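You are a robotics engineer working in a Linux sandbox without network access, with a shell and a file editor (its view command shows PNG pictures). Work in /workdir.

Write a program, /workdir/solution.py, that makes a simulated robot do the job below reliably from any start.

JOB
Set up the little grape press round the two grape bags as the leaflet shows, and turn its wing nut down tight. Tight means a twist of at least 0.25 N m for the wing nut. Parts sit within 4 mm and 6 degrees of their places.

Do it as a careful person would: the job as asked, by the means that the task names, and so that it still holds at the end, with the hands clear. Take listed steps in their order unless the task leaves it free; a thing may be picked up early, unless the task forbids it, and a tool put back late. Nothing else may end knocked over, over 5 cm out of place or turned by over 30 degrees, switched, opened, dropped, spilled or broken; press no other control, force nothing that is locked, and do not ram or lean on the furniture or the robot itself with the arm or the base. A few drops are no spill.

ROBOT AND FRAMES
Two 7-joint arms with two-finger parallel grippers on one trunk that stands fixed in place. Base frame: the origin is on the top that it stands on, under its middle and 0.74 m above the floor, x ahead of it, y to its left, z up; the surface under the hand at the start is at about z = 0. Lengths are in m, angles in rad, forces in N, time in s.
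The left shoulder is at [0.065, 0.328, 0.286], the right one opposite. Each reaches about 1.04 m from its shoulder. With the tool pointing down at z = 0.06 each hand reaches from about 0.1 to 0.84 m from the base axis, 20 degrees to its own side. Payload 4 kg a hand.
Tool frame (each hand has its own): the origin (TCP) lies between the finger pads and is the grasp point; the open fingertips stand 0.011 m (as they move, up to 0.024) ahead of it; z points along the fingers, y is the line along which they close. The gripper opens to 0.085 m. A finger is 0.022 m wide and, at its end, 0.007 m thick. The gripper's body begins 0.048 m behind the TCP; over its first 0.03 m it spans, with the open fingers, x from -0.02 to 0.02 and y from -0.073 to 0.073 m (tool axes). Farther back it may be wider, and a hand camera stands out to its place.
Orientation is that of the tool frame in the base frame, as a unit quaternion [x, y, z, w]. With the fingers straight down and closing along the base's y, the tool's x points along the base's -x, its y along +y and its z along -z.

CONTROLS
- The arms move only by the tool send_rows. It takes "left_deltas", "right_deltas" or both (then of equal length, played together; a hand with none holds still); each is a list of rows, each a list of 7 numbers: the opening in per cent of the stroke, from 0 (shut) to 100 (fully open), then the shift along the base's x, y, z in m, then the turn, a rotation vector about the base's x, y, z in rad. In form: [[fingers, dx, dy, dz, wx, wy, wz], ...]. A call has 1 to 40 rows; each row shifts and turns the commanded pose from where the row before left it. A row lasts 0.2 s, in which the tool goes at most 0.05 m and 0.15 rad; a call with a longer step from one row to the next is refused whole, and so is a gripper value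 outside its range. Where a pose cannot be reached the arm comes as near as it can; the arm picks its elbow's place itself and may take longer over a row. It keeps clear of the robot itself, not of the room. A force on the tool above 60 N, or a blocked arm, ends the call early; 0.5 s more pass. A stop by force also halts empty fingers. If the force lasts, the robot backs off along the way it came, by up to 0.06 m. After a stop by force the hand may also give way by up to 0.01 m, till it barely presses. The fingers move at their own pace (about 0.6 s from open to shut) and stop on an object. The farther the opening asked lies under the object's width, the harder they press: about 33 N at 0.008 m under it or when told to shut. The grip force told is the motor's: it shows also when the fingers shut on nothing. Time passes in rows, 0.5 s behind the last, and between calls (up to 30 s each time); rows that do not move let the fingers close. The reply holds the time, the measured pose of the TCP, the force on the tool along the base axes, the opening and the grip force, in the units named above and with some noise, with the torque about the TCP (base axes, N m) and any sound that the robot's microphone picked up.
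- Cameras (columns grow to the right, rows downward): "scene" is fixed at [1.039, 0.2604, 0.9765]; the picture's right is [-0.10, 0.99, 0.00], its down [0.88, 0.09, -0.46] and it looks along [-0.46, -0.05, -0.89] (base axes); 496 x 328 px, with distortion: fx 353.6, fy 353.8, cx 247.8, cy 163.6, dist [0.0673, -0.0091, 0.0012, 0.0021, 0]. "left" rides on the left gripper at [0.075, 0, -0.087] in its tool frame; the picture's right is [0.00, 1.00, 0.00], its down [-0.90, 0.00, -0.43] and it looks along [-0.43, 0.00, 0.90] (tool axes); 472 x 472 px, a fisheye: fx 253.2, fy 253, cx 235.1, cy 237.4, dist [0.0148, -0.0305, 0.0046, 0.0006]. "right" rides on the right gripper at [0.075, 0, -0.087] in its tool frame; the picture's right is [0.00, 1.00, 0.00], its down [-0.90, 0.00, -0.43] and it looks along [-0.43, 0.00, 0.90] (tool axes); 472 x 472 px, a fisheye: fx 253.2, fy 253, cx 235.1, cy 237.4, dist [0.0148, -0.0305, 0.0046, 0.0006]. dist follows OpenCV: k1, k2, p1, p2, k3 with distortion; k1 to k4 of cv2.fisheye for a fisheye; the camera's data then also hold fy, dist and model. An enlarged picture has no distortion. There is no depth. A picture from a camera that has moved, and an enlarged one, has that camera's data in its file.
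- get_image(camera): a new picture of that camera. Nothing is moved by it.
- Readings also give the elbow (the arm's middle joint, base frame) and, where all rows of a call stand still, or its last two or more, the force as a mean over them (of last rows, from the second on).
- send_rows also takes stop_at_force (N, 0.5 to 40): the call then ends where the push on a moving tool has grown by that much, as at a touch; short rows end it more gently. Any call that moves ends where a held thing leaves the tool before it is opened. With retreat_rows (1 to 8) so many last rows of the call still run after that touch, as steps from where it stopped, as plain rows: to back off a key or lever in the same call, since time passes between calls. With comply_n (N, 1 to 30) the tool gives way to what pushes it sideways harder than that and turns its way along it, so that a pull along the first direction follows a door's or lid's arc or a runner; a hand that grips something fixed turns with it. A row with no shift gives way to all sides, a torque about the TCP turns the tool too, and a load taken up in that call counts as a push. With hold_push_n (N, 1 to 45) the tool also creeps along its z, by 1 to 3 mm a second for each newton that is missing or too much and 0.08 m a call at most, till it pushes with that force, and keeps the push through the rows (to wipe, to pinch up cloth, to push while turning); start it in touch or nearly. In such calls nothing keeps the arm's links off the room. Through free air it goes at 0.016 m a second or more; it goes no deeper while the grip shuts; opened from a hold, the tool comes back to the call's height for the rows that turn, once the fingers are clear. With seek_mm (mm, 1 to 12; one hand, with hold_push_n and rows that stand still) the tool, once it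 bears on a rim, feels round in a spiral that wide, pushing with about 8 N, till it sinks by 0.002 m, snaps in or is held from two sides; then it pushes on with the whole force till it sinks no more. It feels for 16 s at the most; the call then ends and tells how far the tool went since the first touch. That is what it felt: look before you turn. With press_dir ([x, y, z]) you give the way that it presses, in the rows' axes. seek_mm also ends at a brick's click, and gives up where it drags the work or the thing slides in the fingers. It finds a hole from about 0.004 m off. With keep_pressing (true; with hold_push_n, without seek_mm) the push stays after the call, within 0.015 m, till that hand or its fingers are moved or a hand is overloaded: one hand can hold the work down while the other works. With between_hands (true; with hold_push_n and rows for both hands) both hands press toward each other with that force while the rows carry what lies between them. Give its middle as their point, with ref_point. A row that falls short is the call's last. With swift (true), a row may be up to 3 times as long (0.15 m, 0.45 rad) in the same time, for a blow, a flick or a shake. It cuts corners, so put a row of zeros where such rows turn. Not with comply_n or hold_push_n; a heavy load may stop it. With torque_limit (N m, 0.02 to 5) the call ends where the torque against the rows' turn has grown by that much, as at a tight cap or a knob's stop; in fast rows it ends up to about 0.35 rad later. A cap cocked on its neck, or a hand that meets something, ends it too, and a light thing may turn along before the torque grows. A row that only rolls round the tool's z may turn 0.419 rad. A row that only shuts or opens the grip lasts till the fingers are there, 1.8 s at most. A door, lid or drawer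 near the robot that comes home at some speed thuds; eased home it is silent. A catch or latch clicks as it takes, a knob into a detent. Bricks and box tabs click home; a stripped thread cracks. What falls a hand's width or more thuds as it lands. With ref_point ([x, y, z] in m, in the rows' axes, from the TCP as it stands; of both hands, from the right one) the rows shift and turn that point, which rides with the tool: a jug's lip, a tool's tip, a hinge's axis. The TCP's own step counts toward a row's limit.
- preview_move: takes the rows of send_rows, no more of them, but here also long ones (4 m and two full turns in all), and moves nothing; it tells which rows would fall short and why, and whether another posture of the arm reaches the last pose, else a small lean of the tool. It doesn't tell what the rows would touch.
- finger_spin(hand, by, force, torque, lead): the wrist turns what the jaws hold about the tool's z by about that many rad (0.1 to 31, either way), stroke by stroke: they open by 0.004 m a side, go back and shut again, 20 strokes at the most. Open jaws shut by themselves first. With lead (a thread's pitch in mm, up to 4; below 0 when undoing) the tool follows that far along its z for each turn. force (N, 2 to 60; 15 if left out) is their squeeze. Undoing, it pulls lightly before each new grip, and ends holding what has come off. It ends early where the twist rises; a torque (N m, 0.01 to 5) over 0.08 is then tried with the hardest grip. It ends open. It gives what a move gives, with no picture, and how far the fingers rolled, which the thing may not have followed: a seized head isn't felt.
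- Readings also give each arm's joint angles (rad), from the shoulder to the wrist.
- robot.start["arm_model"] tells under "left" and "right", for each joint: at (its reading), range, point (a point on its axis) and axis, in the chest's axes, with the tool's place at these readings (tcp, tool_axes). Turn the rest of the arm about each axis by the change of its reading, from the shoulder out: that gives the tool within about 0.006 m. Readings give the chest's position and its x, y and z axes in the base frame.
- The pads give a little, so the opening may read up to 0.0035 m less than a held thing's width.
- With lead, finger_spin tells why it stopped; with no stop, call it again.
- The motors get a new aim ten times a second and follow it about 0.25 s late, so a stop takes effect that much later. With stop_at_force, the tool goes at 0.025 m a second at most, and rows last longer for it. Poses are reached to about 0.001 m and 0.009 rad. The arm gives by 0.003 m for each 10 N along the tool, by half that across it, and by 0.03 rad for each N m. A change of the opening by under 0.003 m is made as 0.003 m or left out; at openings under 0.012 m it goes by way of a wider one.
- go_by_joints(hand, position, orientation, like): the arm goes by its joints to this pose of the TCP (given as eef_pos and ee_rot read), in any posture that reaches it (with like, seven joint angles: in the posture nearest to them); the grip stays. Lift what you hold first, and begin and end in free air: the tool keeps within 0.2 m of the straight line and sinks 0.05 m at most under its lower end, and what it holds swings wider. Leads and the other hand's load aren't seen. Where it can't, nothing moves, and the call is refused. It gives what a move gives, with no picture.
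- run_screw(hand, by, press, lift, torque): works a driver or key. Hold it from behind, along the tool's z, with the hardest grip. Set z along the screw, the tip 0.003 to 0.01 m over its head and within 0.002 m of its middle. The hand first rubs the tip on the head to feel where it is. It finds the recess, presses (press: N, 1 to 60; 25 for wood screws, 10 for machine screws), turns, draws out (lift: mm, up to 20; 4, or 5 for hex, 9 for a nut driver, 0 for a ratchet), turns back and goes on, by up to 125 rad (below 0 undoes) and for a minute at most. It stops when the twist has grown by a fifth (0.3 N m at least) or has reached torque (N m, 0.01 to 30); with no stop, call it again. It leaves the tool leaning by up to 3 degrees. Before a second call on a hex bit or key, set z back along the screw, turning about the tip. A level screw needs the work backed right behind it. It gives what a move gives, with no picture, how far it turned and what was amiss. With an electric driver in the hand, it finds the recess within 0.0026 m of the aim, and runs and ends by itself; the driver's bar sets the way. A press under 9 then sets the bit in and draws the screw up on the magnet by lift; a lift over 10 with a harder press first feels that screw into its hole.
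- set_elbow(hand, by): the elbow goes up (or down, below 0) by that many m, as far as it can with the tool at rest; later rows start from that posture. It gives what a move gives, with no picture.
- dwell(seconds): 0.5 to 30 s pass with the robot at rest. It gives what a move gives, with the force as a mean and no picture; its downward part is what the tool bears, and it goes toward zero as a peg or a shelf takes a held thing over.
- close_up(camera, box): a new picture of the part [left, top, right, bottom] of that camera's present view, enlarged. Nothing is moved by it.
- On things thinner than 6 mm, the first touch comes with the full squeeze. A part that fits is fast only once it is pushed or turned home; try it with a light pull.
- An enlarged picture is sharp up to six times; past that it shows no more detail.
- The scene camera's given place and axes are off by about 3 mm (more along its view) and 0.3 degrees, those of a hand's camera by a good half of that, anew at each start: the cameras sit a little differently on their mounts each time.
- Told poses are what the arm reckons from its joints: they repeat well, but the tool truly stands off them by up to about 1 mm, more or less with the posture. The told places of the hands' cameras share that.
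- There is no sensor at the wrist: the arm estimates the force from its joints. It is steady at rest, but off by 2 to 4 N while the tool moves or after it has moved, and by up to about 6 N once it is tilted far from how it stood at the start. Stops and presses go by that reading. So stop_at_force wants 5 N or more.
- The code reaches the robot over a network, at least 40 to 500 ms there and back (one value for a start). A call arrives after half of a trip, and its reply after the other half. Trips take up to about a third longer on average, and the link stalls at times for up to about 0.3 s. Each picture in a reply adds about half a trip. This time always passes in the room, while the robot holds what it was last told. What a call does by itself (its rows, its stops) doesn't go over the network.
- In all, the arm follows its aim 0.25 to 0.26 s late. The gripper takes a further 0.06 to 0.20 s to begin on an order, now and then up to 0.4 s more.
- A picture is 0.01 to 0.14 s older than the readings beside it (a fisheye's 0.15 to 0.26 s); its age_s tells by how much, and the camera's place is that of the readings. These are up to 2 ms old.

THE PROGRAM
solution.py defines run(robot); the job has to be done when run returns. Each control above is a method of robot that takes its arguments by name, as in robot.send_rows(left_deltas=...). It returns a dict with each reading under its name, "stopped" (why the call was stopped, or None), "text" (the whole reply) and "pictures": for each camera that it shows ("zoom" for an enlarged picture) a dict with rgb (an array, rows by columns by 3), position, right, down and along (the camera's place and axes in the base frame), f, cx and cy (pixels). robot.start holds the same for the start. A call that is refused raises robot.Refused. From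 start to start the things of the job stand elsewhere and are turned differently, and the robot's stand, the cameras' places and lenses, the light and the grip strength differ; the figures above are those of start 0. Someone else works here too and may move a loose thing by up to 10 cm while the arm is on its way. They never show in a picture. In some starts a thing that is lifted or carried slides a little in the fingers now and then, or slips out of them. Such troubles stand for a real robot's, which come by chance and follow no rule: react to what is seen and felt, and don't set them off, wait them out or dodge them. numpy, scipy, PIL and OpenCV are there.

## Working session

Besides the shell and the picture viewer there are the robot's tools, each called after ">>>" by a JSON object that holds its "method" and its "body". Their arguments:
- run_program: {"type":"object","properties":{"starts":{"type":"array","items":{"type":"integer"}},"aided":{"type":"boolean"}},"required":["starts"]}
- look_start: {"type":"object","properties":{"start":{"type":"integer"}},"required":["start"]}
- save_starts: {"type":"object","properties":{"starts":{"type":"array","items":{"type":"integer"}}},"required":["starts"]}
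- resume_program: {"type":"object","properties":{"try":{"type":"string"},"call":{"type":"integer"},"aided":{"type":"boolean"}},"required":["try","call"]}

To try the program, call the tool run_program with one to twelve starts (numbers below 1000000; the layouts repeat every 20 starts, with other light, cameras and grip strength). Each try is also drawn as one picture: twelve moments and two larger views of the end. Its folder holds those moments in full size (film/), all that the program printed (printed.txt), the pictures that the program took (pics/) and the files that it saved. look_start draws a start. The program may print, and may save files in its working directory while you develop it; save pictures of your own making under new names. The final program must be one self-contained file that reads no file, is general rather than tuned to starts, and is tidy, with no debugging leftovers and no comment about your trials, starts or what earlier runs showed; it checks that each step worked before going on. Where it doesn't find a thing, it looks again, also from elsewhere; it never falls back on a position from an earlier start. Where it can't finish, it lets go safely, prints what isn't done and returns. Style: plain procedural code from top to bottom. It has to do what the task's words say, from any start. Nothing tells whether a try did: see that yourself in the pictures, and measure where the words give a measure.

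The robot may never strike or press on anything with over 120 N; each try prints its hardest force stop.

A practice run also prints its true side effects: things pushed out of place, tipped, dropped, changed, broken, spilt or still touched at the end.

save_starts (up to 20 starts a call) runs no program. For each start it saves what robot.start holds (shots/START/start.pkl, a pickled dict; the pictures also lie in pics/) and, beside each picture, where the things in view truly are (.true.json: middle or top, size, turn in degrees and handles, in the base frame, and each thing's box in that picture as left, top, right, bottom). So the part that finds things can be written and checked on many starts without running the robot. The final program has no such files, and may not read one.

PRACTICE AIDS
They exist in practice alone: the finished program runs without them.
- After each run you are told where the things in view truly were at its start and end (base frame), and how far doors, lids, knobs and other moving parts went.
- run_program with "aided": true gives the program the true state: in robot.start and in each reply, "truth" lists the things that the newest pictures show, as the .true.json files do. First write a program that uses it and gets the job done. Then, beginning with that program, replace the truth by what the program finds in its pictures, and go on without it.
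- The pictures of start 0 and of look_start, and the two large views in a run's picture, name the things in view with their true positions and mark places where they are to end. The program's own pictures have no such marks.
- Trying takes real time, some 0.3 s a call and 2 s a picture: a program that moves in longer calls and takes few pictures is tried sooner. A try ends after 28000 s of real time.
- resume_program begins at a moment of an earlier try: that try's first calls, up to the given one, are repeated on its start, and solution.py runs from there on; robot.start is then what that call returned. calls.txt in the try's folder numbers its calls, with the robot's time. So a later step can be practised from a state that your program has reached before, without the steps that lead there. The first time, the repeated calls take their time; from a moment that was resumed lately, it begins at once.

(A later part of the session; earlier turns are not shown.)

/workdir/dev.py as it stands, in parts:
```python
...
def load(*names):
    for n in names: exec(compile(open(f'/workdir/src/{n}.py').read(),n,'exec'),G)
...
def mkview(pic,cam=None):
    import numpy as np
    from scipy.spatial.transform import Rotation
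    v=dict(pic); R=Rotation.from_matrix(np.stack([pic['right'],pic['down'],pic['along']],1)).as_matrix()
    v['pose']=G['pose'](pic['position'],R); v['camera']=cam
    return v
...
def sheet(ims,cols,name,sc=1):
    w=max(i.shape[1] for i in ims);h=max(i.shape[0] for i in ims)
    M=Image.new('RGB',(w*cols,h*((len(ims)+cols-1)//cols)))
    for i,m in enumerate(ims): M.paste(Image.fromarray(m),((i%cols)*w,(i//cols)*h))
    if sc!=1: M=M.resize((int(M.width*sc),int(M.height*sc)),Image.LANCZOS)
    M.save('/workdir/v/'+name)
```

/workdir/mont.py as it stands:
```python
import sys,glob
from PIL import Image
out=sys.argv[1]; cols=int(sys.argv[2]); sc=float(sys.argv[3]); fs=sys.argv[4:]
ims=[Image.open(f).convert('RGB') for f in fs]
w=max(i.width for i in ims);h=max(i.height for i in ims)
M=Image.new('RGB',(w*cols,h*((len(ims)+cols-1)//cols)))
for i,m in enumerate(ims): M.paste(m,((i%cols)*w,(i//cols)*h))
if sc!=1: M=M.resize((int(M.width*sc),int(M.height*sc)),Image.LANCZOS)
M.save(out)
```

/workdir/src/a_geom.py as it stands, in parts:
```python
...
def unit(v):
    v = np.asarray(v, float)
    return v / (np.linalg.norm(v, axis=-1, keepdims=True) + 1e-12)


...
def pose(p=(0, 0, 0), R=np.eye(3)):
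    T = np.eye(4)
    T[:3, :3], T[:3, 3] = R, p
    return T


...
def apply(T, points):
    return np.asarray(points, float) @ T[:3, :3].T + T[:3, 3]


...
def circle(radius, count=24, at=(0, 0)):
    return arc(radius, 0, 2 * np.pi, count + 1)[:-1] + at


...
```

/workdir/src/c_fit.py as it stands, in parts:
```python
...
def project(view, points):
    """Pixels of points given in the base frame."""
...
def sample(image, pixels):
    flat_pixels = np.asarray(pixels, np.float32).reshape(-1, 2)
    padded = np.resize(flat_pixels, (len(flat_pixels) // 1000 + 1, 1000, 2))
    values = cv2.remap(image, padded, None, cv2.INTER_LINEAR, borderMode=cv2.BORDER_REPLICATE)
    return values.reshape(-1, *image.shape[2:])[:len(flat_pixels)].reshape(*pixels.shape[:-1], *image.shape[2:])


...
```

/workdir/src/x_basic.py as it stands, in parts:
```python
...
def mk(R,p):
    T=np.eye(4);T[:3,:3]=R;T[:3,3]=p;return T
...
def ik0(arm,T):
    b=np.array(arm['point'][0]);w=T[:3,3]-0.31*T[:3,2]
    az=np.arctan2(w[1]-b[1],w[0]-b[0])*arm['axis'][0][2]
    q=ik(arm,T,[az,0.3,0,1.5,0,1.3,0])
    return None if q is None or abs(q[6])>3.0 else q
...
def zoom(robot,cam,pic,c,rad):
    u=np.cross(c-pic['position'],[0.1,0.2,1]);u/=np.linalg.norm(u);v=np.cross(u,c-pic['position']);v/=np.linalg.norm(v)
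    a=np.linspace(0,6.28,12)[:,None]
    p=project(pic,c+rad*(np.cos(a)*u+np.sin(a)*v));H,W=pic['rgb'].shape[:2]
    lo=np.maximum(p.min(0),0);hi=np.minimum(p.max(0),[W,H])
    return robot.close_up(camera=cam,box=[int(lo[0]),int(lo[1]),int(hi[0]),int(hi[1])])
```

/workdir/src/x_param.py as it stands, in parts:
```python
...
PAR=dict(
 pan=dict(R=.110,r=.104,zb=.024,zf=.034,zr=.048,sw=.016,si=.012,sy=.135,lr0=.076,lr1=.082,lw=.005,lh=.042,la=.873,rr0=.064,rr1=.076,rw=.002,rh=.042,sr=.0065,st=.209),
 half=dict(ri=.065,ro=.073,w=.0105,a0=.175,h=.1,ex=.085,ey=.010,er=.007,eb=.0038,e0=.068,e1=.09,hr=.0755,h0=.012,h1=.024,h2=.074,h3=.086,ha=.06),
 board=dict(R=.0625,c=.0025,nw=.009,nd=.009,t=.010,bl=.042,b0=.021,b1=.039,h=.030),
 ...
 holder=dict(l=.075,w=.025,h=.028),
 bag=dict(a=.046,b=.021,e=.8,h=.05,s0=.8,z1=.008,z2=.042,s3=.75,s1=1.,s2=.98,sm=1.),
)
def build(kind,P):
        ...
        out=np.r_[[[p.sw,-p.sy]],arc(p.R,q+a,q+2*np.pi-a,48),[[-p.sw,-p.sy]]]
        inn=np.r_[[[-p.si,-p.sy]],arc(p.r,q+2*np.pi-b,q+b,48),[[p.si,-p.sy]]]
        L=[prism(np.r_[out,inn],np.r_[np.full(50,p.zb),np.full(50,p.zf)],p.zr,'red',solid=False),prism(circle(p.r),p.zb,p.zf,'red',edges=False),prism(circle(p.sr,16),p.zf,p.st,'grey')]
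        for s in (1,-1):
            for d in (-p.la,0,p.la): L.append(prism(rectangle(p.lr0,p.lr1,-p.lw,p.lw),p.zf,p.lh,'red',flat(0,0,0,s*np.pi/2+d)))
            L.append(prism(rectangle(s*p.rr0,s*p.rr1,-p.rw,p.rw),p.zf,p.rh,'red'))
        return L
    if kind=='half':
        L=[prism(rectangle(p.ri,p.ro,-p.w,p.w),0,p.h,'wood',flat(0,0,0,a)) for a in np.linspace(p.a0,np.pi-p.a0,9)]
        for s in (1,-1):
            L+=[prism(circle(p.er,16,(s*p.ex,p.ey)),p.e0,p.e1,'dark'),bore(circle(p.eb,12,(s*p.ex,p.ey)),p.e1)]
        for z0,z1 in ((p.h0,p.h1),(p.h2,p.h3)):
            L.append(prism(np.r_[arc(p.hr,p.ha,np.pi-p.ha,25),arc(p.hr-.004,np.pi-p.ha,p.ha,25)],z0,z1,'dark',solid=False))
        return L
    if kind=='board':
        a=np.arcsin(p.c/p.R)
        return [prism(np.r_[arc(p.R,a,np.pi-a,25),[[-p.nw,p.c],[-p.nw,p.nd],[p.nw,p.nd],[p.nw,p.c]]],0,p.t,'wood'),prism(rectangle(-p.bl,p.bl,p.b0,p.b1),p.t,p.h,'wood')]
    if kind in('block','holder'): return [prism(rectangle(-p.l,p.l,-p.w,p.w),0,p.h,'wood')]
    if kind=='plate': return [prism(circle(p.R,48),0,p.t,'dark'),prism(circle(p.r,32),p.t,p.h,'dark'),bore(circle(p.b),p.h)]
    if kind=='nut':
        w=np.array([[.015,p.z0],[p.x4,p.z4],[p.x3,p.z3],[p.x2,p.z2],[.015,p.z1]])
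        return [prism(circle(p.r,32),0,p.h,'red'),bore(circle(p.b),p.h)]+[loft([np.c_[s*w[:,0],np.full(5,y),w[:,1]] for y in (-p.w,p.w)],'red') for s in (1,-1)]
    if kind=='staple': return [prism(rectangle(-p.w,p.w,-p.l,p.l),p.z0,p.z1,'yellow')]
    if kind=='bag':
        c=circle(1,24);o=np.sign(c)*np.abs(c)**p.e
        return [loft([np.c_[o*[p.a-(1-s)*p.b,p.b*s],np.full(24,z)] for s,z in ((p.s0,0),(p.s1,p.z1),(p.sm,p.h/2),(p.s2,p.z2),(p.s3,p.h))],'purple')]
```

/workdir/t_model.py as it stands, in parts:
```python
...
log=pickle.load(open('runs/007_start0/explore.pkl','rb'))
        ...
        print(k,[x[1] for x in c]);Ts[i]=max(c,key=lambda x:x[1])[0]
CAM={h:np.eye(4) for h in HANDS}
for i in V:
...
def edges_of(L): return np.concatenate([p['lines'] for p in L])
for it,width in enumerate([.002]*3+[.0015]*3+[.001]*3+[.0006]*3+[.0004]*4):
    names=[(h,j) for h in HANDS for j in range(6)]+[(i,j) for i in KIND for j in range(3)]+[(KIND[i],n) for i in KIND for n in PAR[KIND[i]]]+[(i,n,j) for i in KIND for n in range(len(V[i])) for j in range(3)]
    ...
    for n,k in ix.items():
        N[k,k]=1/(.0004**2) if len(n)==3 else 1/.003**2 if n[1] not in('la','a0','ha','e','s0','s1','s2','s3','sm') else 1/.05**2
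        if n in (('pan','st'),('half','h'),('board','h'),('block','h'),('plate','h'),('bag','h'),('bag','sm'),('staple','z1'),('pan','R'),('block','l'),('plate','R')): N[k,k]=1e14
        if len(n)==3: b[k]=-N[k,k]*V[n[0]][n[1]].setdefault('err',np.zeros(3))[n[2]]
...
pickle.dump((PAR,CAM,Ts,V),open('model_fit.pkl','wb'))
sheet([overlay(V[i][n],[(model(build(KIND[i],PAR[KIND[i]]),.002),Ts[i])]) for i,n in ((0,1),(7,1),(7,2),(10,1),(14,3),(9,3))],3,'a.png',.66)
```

View /workdir/v/a.png

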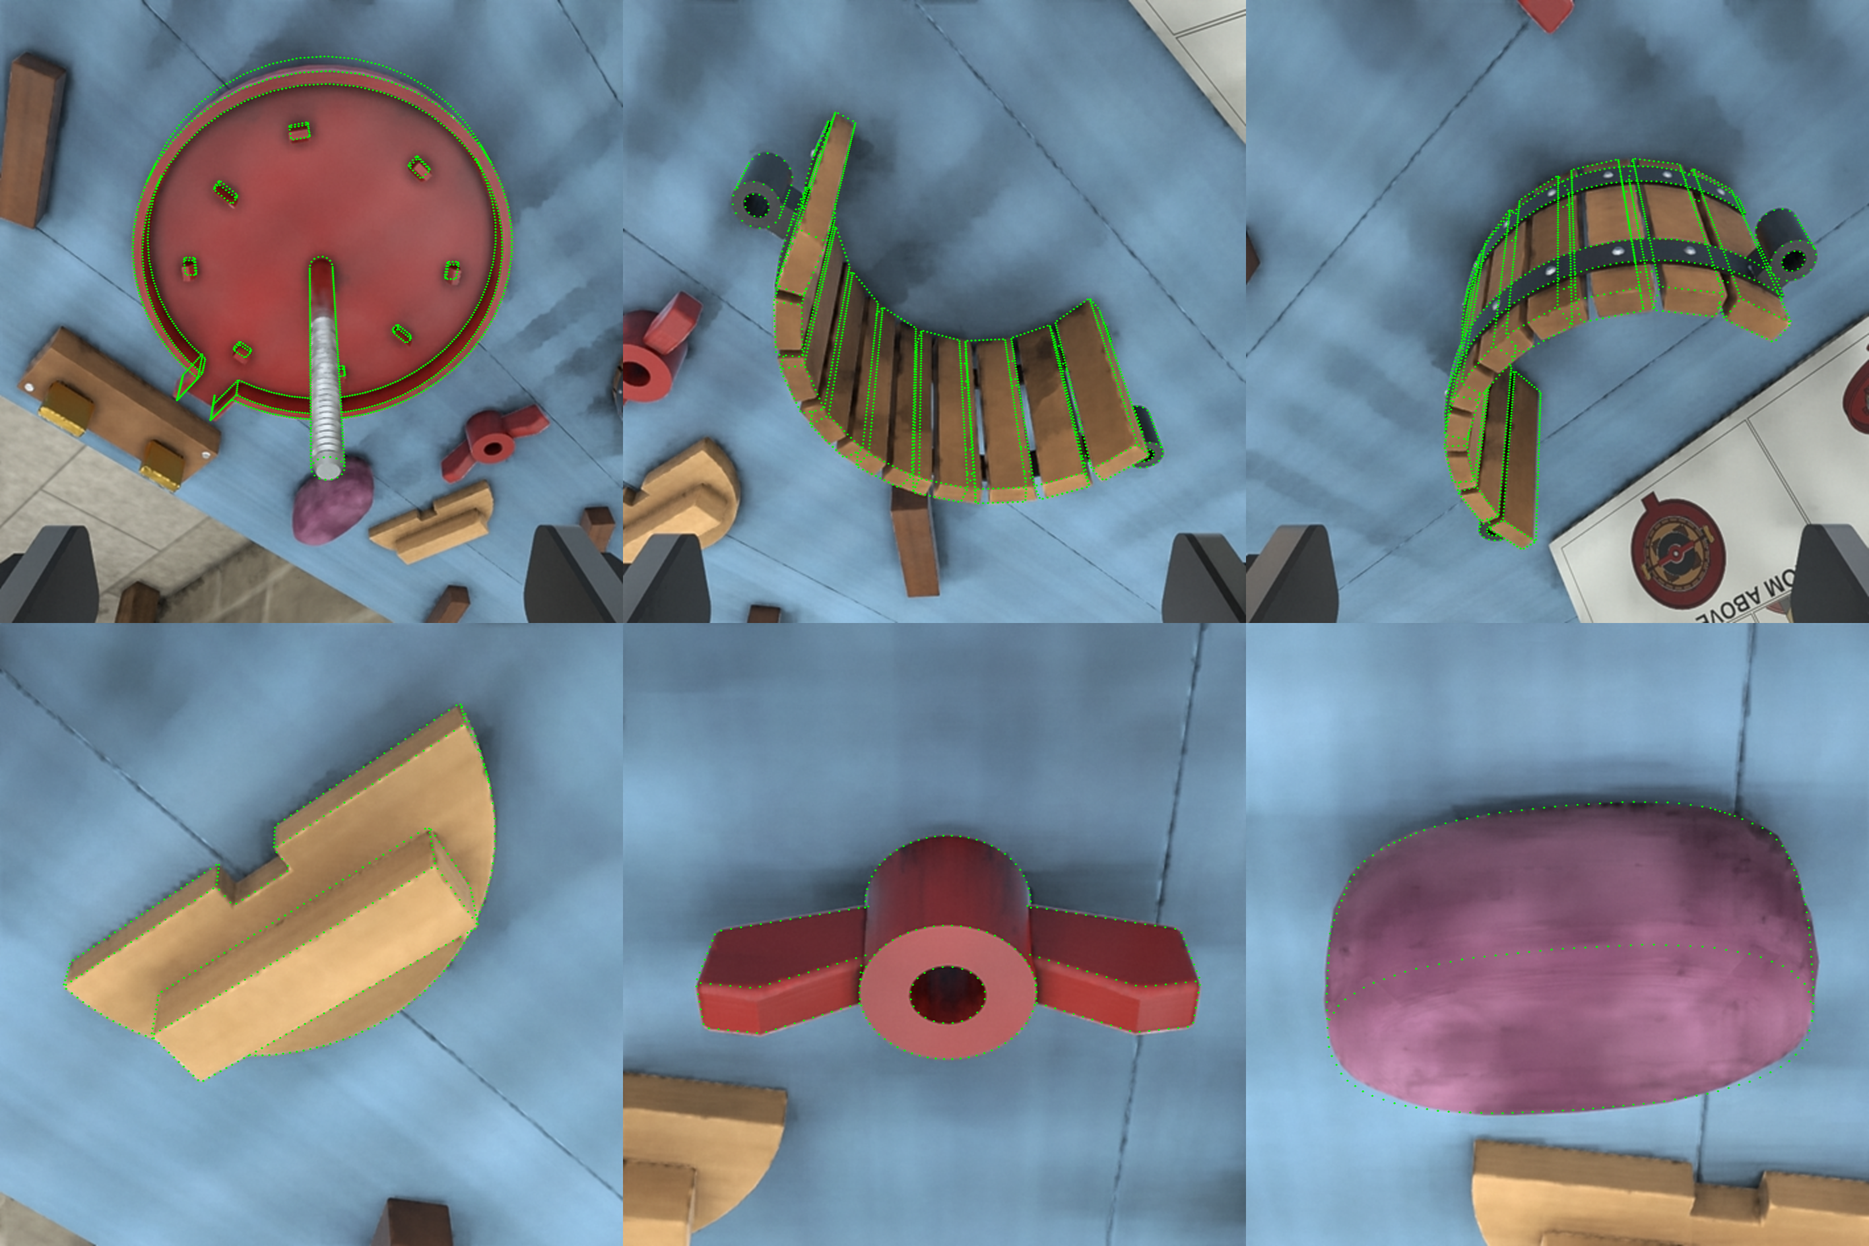

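```bash
cd /workdir; python3 - <<'EOF'
s=open('src/x_param.py').read()
s=s.replace("zb=.024,zf=.034,zr=.048,sw=.016,si=.012","zb=.035,zf=.040,zr=.056,sw=.017,si=.013").replace("lh=.042","lh=.048").replace("rh=.042","rh=.048")
s=s.replace("w=.0105,a0=.175","w=.0095,a0=.157").replace("np.pi-p.a0,9)","np.pi-p.a0,10)").replace("e0=.068,e1=.09","e0=.066,e1=.086").replace("ey=.010","ey=.011")
s=s.replace("bag=dict(a=.046,b=.021,e=.8,h=.05,s0=.8,z1=.008,z2=.042,s3=.75,s1=1.,s2=.98,sm=1.)","bag=dict(a=.046,b=.021,e=.8,h=.05,s0=.8,z1=.007,z2=.042,s3=.75,s1=.95,s2=.95,sm=1.,a0=.8,a1=.96,a2=.96,a3=.8)")
s=s.replace("np.c_[o*[p.a-(1-s)*p.b,p.b*s],np.full(24,z)] for s,z in ((p.s0,0),(p.s1,p.z1),(p.sm,p.h/2),(p.s2,p.z2),(p.s3,p.h))","np.c_[o*[p.a*a,p.b*s],np.full(24,z)] for a,s,z in ((p.a0,p.s0,0),(p.a1,p.s1,p.z1),(1,p.sm,p.h/2),(p.a2,p.s2,p.z2),(p.a3,p.s3,p.h))")
open('src/x_param.py','w').write(s)
s=open('t_model.py').read()
s=s.replace("'la','a0',","'la','a0','a1','a2','a3',").replace("[.002]*3+[.0015]*3","[.0015]*5").replace("('bag','sm'),","('bag','sm'),('bag','a'),")
s=s.replace("((0,1),(7,1),(7,2),(10,1),(14,3),(9,3))],3,'a.png',.66","((0,2),(7,0),(7,2),(9,1))],2,'a.png',.8")
s=s.replace("CAM={h:np.eye(4) for h in HANDS}","CAM=pickle.load(open('model_fit.pkl','rb'))[1]")
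open('t_model.py','w').write(s)
EOF
python3 t_model.py | cut -c1-420
```

```text
half [np.float64(0.5263425808093662), np.float64(0.1255616575137294)]
board [np.float64(0.46164383561643835), np.float64(0.26115485564304464)]
{'pan': [0.99, 0.93, 0.94, 0.91], 'half': [0.89, 0.86, 0.79, 0.87], 'board': [0.99, 0.93, 0.98], 'nut': [1.0, 0.97, 0.97, 1.0], 'bag': [0.82, 0.85, 0.87, 0.83], 'staple': [1.0, 0.91, 0.91, 1.0], 'plate': [0.96, 0.94, 0.94, 0.91], 'block': [1.0, 0.98, 0.99, 0.99]}
left [-1.2281  1.6075 -3.1052] [ 0.1867 -0.016   0.109 ]
right [-0.1201  0.4653 -0.1709] [0.16   0.014  0.3175]
pan [0.4156 0.1657] 48.9 {'R': 0.11, 'r': 0.1047, 'zb': 0.0432, 'zf': 0.0368, 'zr': 0.0554, 'sw': 0.0178, 'si': 0.0141, 'sy': 0.1347, 'lr0': 0.076, 'lr1': 0.083, 'lw': 0.0048, 'lh': 0.0482, 'la': 0.8727, 'rr0': 0.0636, 'rr1': 0.0782, 'rw': 0.0023, 'rh': 0.0437, 'sr': 0.007, 'st': 0.209} [[-0.1, -0.1, -0.3], [0.5, -0.1, -0.1], [-0.2, 0.9, 0.5], [-0.1, -0.7, 0.2]]
half [0.517  0.4681] -127.2 {'ri': 0.0649, 'ro': 0.0733, 'w': 0.009, 'a0': 0.1873, 'h': 0.1, 'ex': 0.0856, 'ey': 0.011, 'er': 0.0071, 'eb': 0.0036, 'e0': 0.0642, 'e1': 0.0862, 'hr': 0.0754, 'h0': 0.0119, 'h1': 0.026, 'h2': 0.0723, 'h3': 0.0865, 'ha': 0.042} [[0.3, -0.2, 0.2], [-0.3, 0.2, -0.2], [-0.1, -0.3, -0.0], [0.1, 0.3, 0.0]]
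board [0.6805 0.2666] -54.4 {'R': 0.063, 'c': 0.0019, 'nw': 0.0091, 'nd': 0.0089, 't': 0.0116, 'bl': 0.0432, 'b0': 0.0189, 'b1': 0.0391, 'h': 0.03} [[0.3, 0.2, -0.0], [-0.2, 0.1, -0.1], [-0.2, -0.3, 0.2]]
nut [0.5807 0.3064] -44.4 {'r': 0.0172, 'h': 0.0281, 'b': 0.0073, 'w': 0.0058, 'z0': 0.0075, 'z1': 0.0225, 'x2': 0.0364, 'z2': 0.0324, 'x3': 0.0478, 'z3': 0.0308, 'x4': 0.0457, 'z4': 0.0154} [[0.3, 0.1, -0.0], [-0.0, 0.0, -0.1], [-0.1, 0.2, -0.3], [-0.2, -0.3, 0.0]]
bag [0.6484 0.1785] 140.6 {'a': 0.046, 'b': 0.0208, 'e': 0.7731, 'h': 0.05, 's0': 0.7953, 'z1': 0.0072, 'z2': 0.0451, 's3': 0.8313, 's1': 0.9575, 's2': 0.9543, 'sm': 1.0, 'a0': 0.2579, 'a1': 0.9487, 'a2': 0.9509, 'a3': 0.8144} [[0.0, -0.1, 0.1], [-0.0, -0.2, 0.0], [-0.2, -0.2, 0.2], [0.2, 0.5, 0.2]]
staple [0.5817 0.0438] 135.0 {'w': 0.0047, 'l': 0.0163, 'z0': 0.0287, 'z1': 0.057} [[0.2, -0.1, 0.1], [-0.2, -0.0, -0.1], [-0.1, -0.0, 0.0], [0.2, 0.1, -0.0]]
plate [0.138  0.1646] 132.1 {'R': 0.044, 't': 0.006, 'r': 0.018, 'h': 0.026, 'b': 0.0076} [[0.3, 0.2, -0.5], [0.3, -0.1, -0.3], [-0.2, 0.1, -0.3], [-0.3, -0.1, -0.3]]
block [ 0.3689 -0.1471] 80.9 {'l': 0.045, 'w': 0.0109, 'h': 0.022} [[0.2, -0.1, 0.3], [-0.2, -0.1, 0.8], [-0.0, -0.0, 0.3], [0.0, 0.3, 0.2]]
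```

View /workdir/v/a.png

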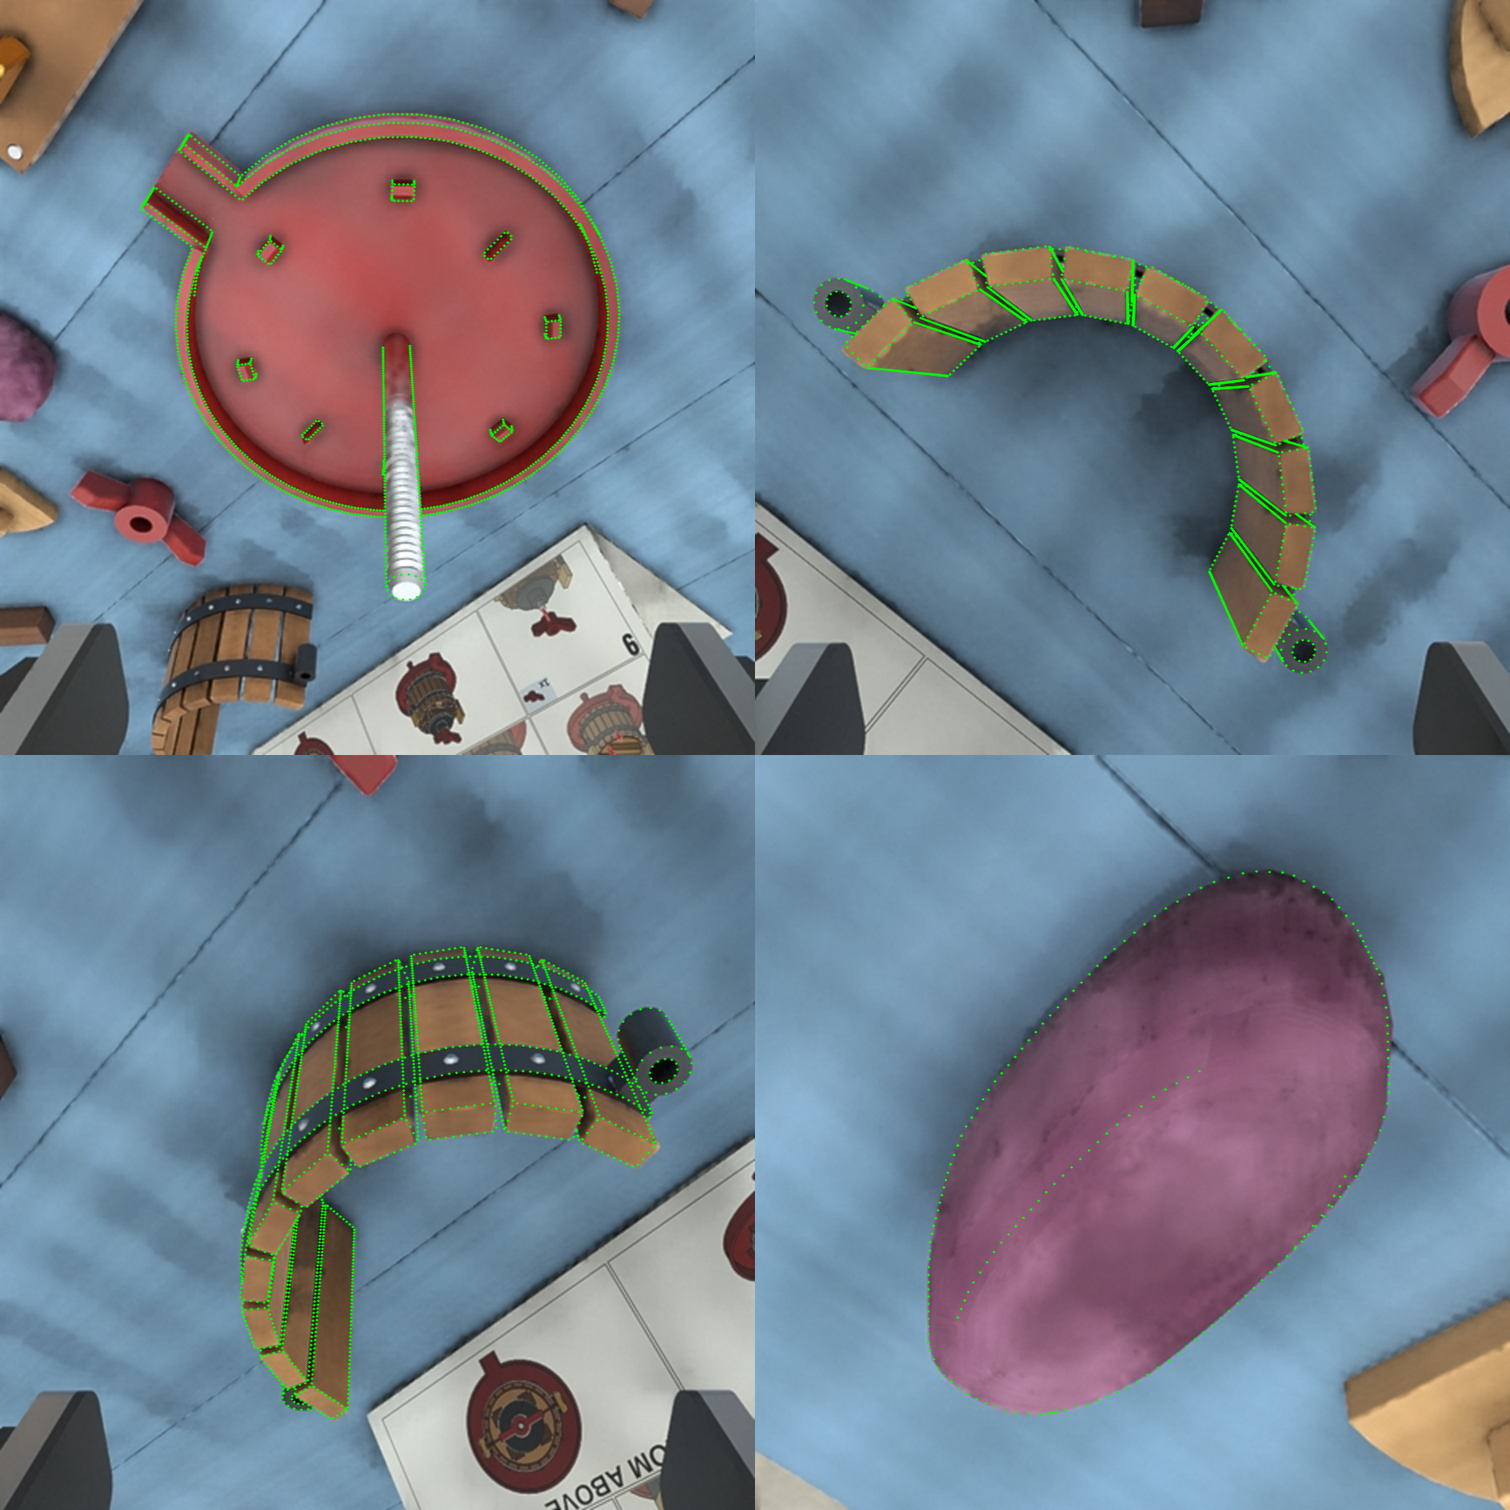

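```bash
cd /workdir; cat > t_leaf.py <<'EOF'
from dev import *
load('a_geom','c_fit','x_param'); globals().update(G)
from scipy.optimize import least_squares
fs=sorted(glob.glob('runs/006_start0/pics/*zoom.png'))
def rect(f,tilt,yaw=49,n=900,half=0.052):
    j=json.load(open(f[:-3]+'json'));j={k:np.array(v) if isinstance(v,list) else v for k,v in j.items()};j['rgb']=np.array(Image.open(f).convert('RGB'));v=mkview(j)
    y=np.radians(yaw);nn=np.array([np.sin(y),-np.cos(y),0]);u=np.array([np.cos(y),np.sin(y),0]);t=np.radians(tilt)
    up=UP*np.cos(t)-nn*np.sin(t);N=np.cross(u,up)
    d=v['pose'][:3,:3]@[(236-v['cx'])/v['f'],(236-v['cy'])/v['f'],1];e=v['pose'][:3,3]
    c=e+d*((np.array([.344,.551,.133])-e)@N)/(d@N)
    g=np.linspace(-half,half,n);P=c+g[None,:,None]*u-g[:,None,None]*up
    return sample(v['rgb'],project(v,P.reshape(-1,3)).reshape(n,n,2))
for tilt in (25,30,35,40):
    im=rect(fs[0],tilt).astype(int);m=((im[...,0]-im[...,1])>18).astype(np.uint8);m=cv2.morphologyEx(m,cv2.MORPH_OPEN,np.ones((3,3)))
    c=max(cv2.findContours(m,cv2.RETR_EXTERNAL,cv2.CHAIN_APPROX_NONE)[0],key=len)[:,0];c=c[c[:,1]<c[:,1].min()+.9*np.ptp(c[:,0])]
    print(tilt,cv2.fitEllipse(c))
ims=[rect(fs[i],35) for i in (0,2,3,4)]
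for i,im in enumerate(ims): Image.fromarray(im).save(f'v/leaf{i}.png')
sheet([np.clip((im/255.)**.7*255,0,255).astype(np.uint8) for im in ims[:2]],2,'a.png')
EOF
python3 t_leaf.py
```

```text
25 ((413.9949951171875, 544.9935302734375), (563.7867431640625, 608.578369140625), 163.9624481201172)
30 ((411.51519775390625, 532.9102783203125), (544.3484497070312, 545.7415771484375), 57.13121795654297)
35 ((409.7985534667969, 523.4496459960938), (493.60577392578125, 530.0387573242188), 72.80937957763672)
40 ((408.50201416015625, 516.7592163085938), (454.713623046875, 515.9034423828125), 71.81004333496094)
```

View /workdir/v/a.png

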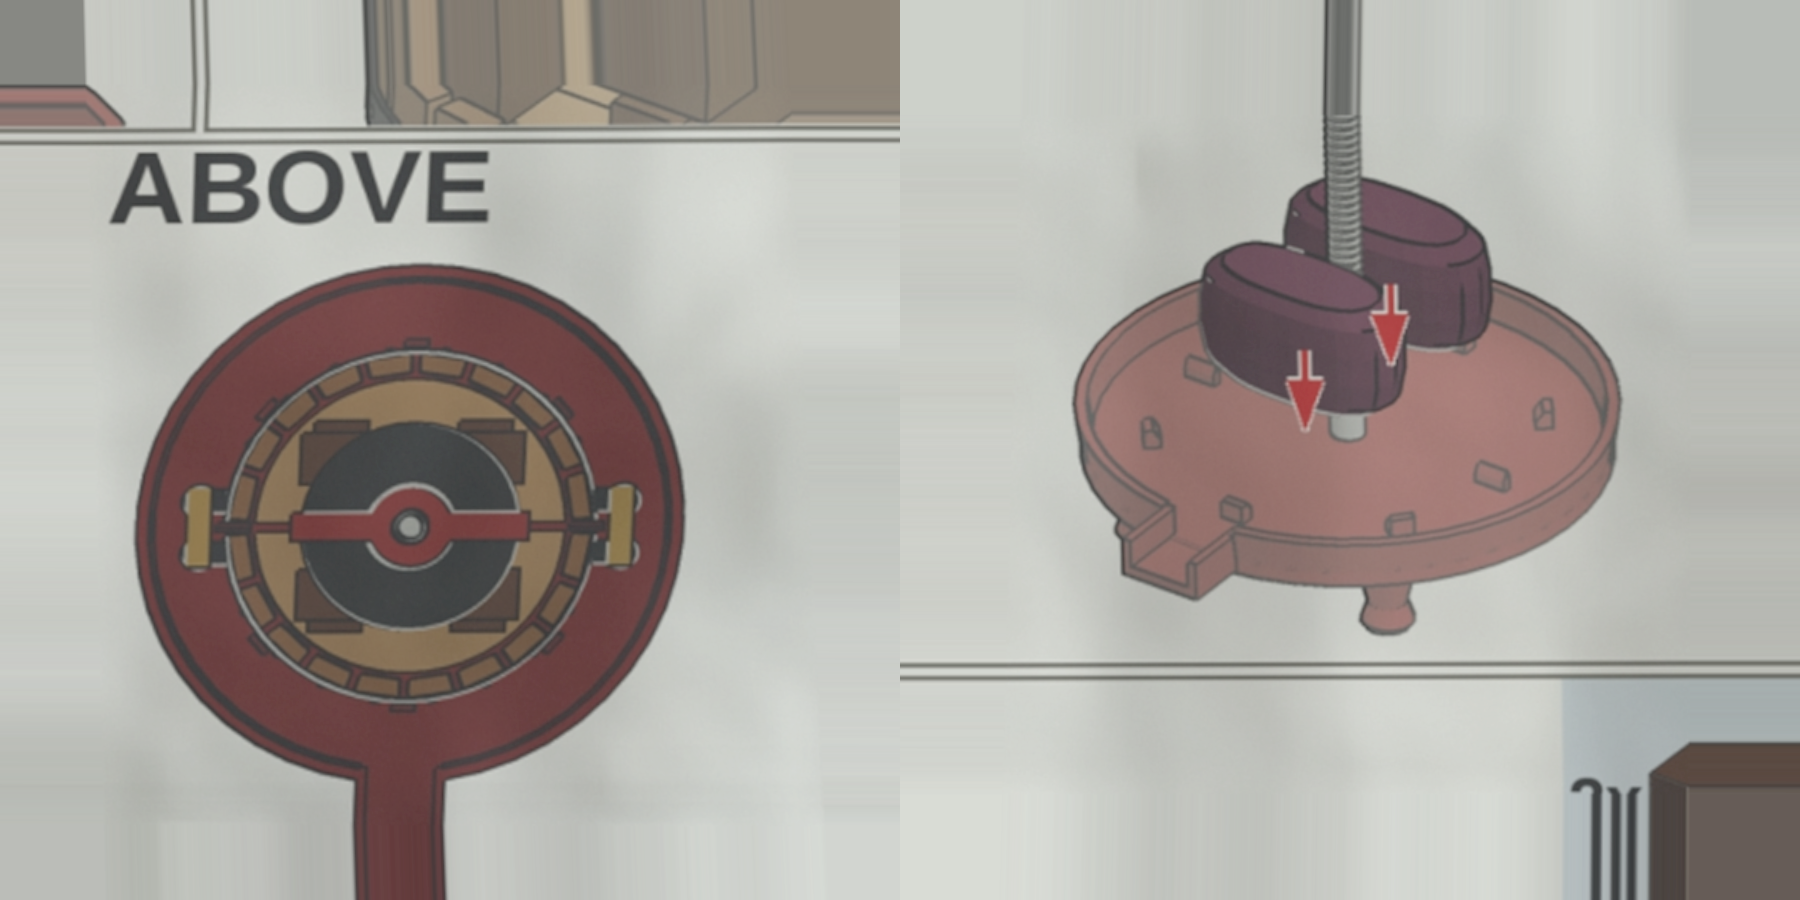

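```bash
cd /workdir
cat > src/x_explore.py <<'EOF'
def run(robot):
    st=robot.start; AM=st['arm_model']; tr=st['truth']; log=[]
    def go(h,T):
        q=ik0(AM[h],T)
        try:
            r=robot.go_by_joints(hand=h,position=T[:3,3].tolist(),orientation=Rot.from_matrix(T[:3,:3]).as_quat().tolist(),**({} if q is None else {'like':q.tolist()}))
        except robot.Refused as e: print(e); return False
        print(h,r[h+'_joint angles'],r['t'],r['stopped'])
        return True
    robot.send_rows(right_deltas=[[100,0,-0.03,0.01,0,0,0]]*8,left_deltas=[[100,0,0.0,0.015,0,0,0]]*8)
    sc=robot.get_image(camera='scene')['pictures']['scene']
    p=np.array([0.62,0.22,0.27]); v=sc['position']-(p+[0,0,0.06]); v/=np.linalg.norm(v)
    z=np.array([0,0,-1.]);z-=v*(z@v);z/=np.linalg.norm(z)
    for name,x in (('front',-v),('side',np.cross(z,v))):
        R=np.stack([x,np.cross(z,x),z],1)
        go('left',mk(R,p))
        for w in ((100,50,26,9,0) if name=='front' else (100,26)):
            robot.send_rows(left_deltas=[[w,0,0,0,0,0,0]]*4)
            r=zoom(robot,'scene',sc,p-0.06*z,0.095 if name=='front' else 0.125); log.append((name,w,r))
            if name=='front':
                r=robot.get_image(camera='left'); log.append(('hand',w,r))
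                r=robot.close_up(camera='left',box=[86,200,386,400]); log.append(('handzoom',w,r))
    r=robot.send_rows(left_deltas=[[26,0,0,0,0,0,0]]);print(r['text'])
    pickle.dump(log,open('explore.pkl','wb'))
EOF
cat src/x_basic.py src/x_explore.py > solution.py
```

```text
(no output)
```

>>> {"method": "run_program", "body": {"starts": [1], "aided": true}}

```text
start 1: the program ran to its end; ended at 28 s after 29 calls; force stops 0; side effects: none; picture: runs/008_start1/film.png
truly, at the start (base frame, m): press pan middle [0.423, 0.113, 0.105], turned 57.0 degrees; basket half middle [0.203, 0.019, 0.05], turned 135.0 degrees; staple middle [0.522, -0.086, 0.033], turned 135.0 degrees; grape bag middle [0.285, -0.16, 0.025], turned -20.0 degrees; press board middle [0.19, -0.254, 0.015], turned -3.0 degrees; press block middle [0.363, -0.208, 0.011], turned 30.0 degrees; press block middle [0.298, -0.319, 0.011], turned 11.0 degrees; basket half middle [0.633, 0.495, 0.05], turned -127.0 degrees; staple middle [0.581, -0.027, 0.033], turned 135.0 degrees; grape bag middle [0.536, 0.329, 0.025], turned 130.0 degrees; press board middle [0.716, 0.223, 0.015], turned 36.0 degrees; press block middle [0.63, 0.162, 0.011], turned 120.0 degrees; press block middle [0.774, 0.174, 0.011], turned 41.0 degrees; thrust plate middle [0.097, -0.115, 0.013], turned -155.0 degrees; wing nut middle [0.654, 0.35, 0.017], turned -92.0 degrees; leaflet middle [0.373, 0.495, 0.133], turned 43.0 degrees
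truly, at the end (base frame, m): press pan middle [0.423, 0.113, 0.105], turned 57.0 degrees; basket half middle [0.203, 0.019, 0.05], turned 135.0 degrees; staple middle [0.522, -0.086, 0.033], turned 135.0 degrees; grape bag middle [0.285, -0.16, 0.025], turned -20.0 degrees; press board middle [0.19, -0.254, 0.015], turned -3.0 degrees; press block middle [0.363, -0.208, 0.011], turned 30.0 degrees; press block middle [0.298, -0.319, 0.011], turned 11.0 degrees; basket half middle [0.633, 0.495, 0.05], turned -127.0 degrees; staple middle [0.581, -0.027, 0.033], turned 135.0 degrees; grape bag middle [0.536, 0.329, 0.025], turned 130.0 degrees; press board middle [0.716, 0.223, 0.015], turned 36.0 degrees; press block middle [0.63, 0.162, 0.011], turned 120.0 degrees; press block middle [0.774, 0.174, 0.011], turned 41.0 degrees; thrust plate middle [0.097, -0.115, 0.013], turned -155.0 degrees; wing nut middle [0.654, 0.35, 0.017], turned -92.0 degrees; leaflet middle [0.373, 0.495, 0.133], turned 43.0 degrees
left [-0.002, 0.37, -0.318, 1.672, 0.339, 0.651, 2.733] 6.6 None
left [0.134, 0.353, -0.129, 1.679, 0.208, 0.63, 1.264] 23.1 None
t: 28.4
left_eef_pos: [0.62, 0.2198, 0.27]
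left_ee_rot: [-0.659, 0.711, -0.181, 0.166]
left_ft_force: [0.4, -0.6, 1.0]
left_mean force: [0.38, -0.55, 0.9]
left_wrist_torque: [0.09, -0.05, 0.02]
left_gripper_width: 0.0224
left_grasp_force: 0.1
left_joint angles: [0.134, 0.353, -0.129, 1.679, 0.208, 0.63, 1.264]
left_elbow: [0.2041, 0.3159, 0.6809]
right_eef_pos: [0.499, -0.5759, 0.3984]
right_ee_rot: [0.0, 1.0, 0.0, 0.001]
right_ft_force: [0.6, 0.8, -0.7]
right_mean force: [0.66, 0.69, -0.73]
right_wrist_torque: [-0.11, 0.11, -0.11]
right_gripper_width: 0.0851
right_grasp_force: 0.1
right_joint angles: [-1.0, 0.86, -1.644, 0.918, 1.002, 2.025, 3.061]
right_elbow: [0.2199, -0.6022, 0.565]
left joints allow a turn about the tool's z of: [2.443, -5.411]
chest position: [0.0, 0.0001, 0.2858]
chest axes: [[1.0, 0.0, 0.0], [0.0, 1.0, 0.0], [0.0, 0.0, 1.0]]
```

```bash
cd /workdir; cat > t_grip.py <<'EOF'
from dev import *
load('a_geom','c_fit'); globals().update(G)
log=pickle.load(open('runs/008_start1/explore.pkl','rb'))
ims=[]
for name,w,r in log:
    if (name,w) not in (('front',100),('front',26),('side',26)): continue
    v=mkview(r['pictures']['zoom']);T=pose(r['left_eef_pos'],Rotation.from_quat(r['left_ee_rot']).as_matrix())
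    S=3500;a=np.arange(-0.085,0.085,1/S) if name=='front' else np.arange(-0.055,0.125,1/S);b=np.arange(-0.18,0.035,1/S)
    P=np.zeros((len(b),len(a),3));P[...,1 if name=='front' else 0]=a;P[...,2]=b[:,None]
    im=sample(v['rgb'],project(v,apply(T,P.reshape(-1,3))).reshape(len(b),len(a),2))
    im=np.ascontiguousarray(np.clip((im/255.)**.55*255,0,255).astype(np.uint8))
    for k in range(-18,13):
        x=int((k*.01-a[0])*S);y=int((k*.01-b[0])*S)
        for k2 in range(-18,13): cv2.circle(im,(x,int((k2*.01-b[0])*S)),1,(255,255,0) if k and k2 else (255,0,0),-1)
        if k%2==0: cv2.putText(im,str(k*10),(x-10,12),0,.4,(255,0,0));cv2.putText(im,str(k*10),(0,y+4),0,.4,(255,0,0))
    print(name,w,r['left_gripper_width']);ims.append(im)
sheet(ims,3,'a.png')
EOF
python3 t_grip.py
```

```text
Traceback (most recent call last):
  File "/workdir/t_grip.py", line 7, in <module>
    v=mkview(r['pictures']['zoom']);T=pose(r['left_eef_pos'],Rotation.from_quat(r['left_ee_rot']).as_matrix())
                                           ~^^^^^^^^^^^^^^^^
KeyError: 'left_eef_pos'
```

View /workdir/v/a.png

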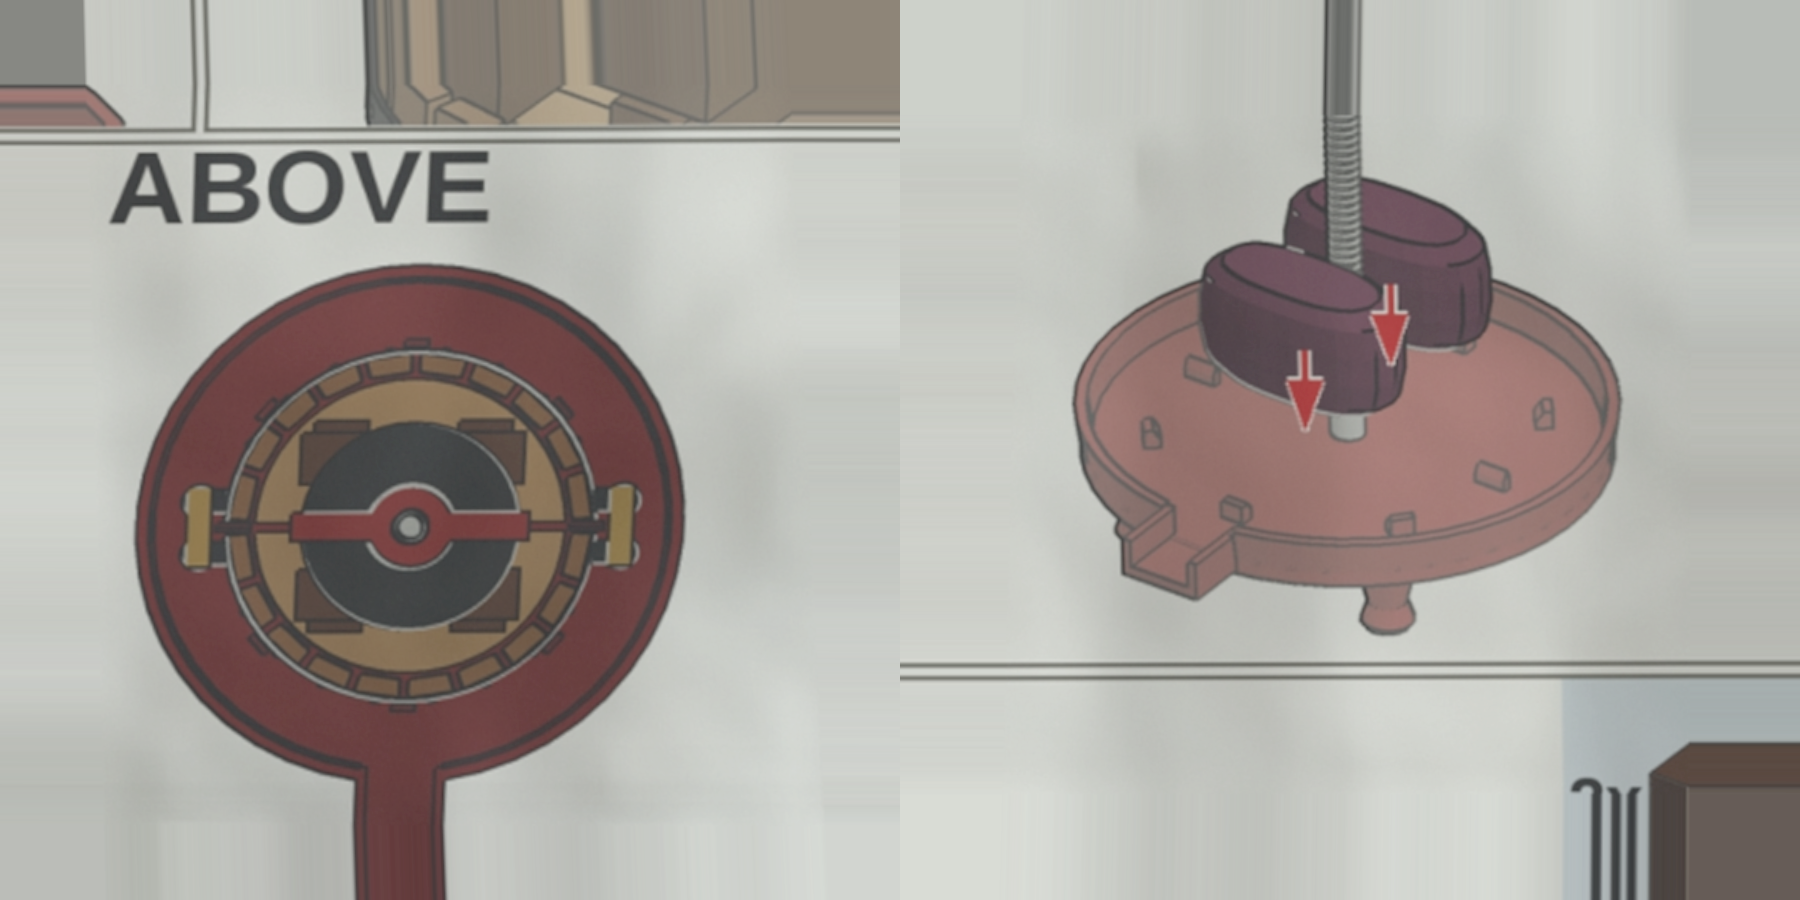

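```bash
cd /workdir; python3 - <<'EOF'
s=open('t_grip.py').read()
s=s.replace("T=pose(r['left_eef_pos'],Rotation.from_quat(r['left_ee_rot']).as_matrix())","""
    p=np.array([0.62,0.22,0.27]);d=unit(v['position']-(p+[0,0,.06]));z=unit(-UP+d*d[2]);x=-d if name=='front' else np.cross(z,d);T=pose(p,np.stack([x,np.cross(z,x),z],1))""").replace(",r['left_gripper_width'])",")").replace("['zoom']);\n","['zoom'])\n")
open('t_grip.py','w').write(s)
EOF
python3 t_grip.py; ls runs/008_start1/pics/*left.png; python3 mont.py v/b.png 4 1 $(ls runs/008_start1/pics/*left.png | sed -n '2p;4p') $(ls runs/008_start1/pics/*zoom.png | sed -n '2p;6p')
```

```text
front 100
front 26
side 26
runs/008_start1/pics/000_left.png
runs/008_start1/pics/007_left.png
runs/008_start1/pics/011_left.png
runs/008_start1/pics/015_left.png
runs/008_start1/pics/020_left.png
runs/008_start1/pics/024_left.png
```

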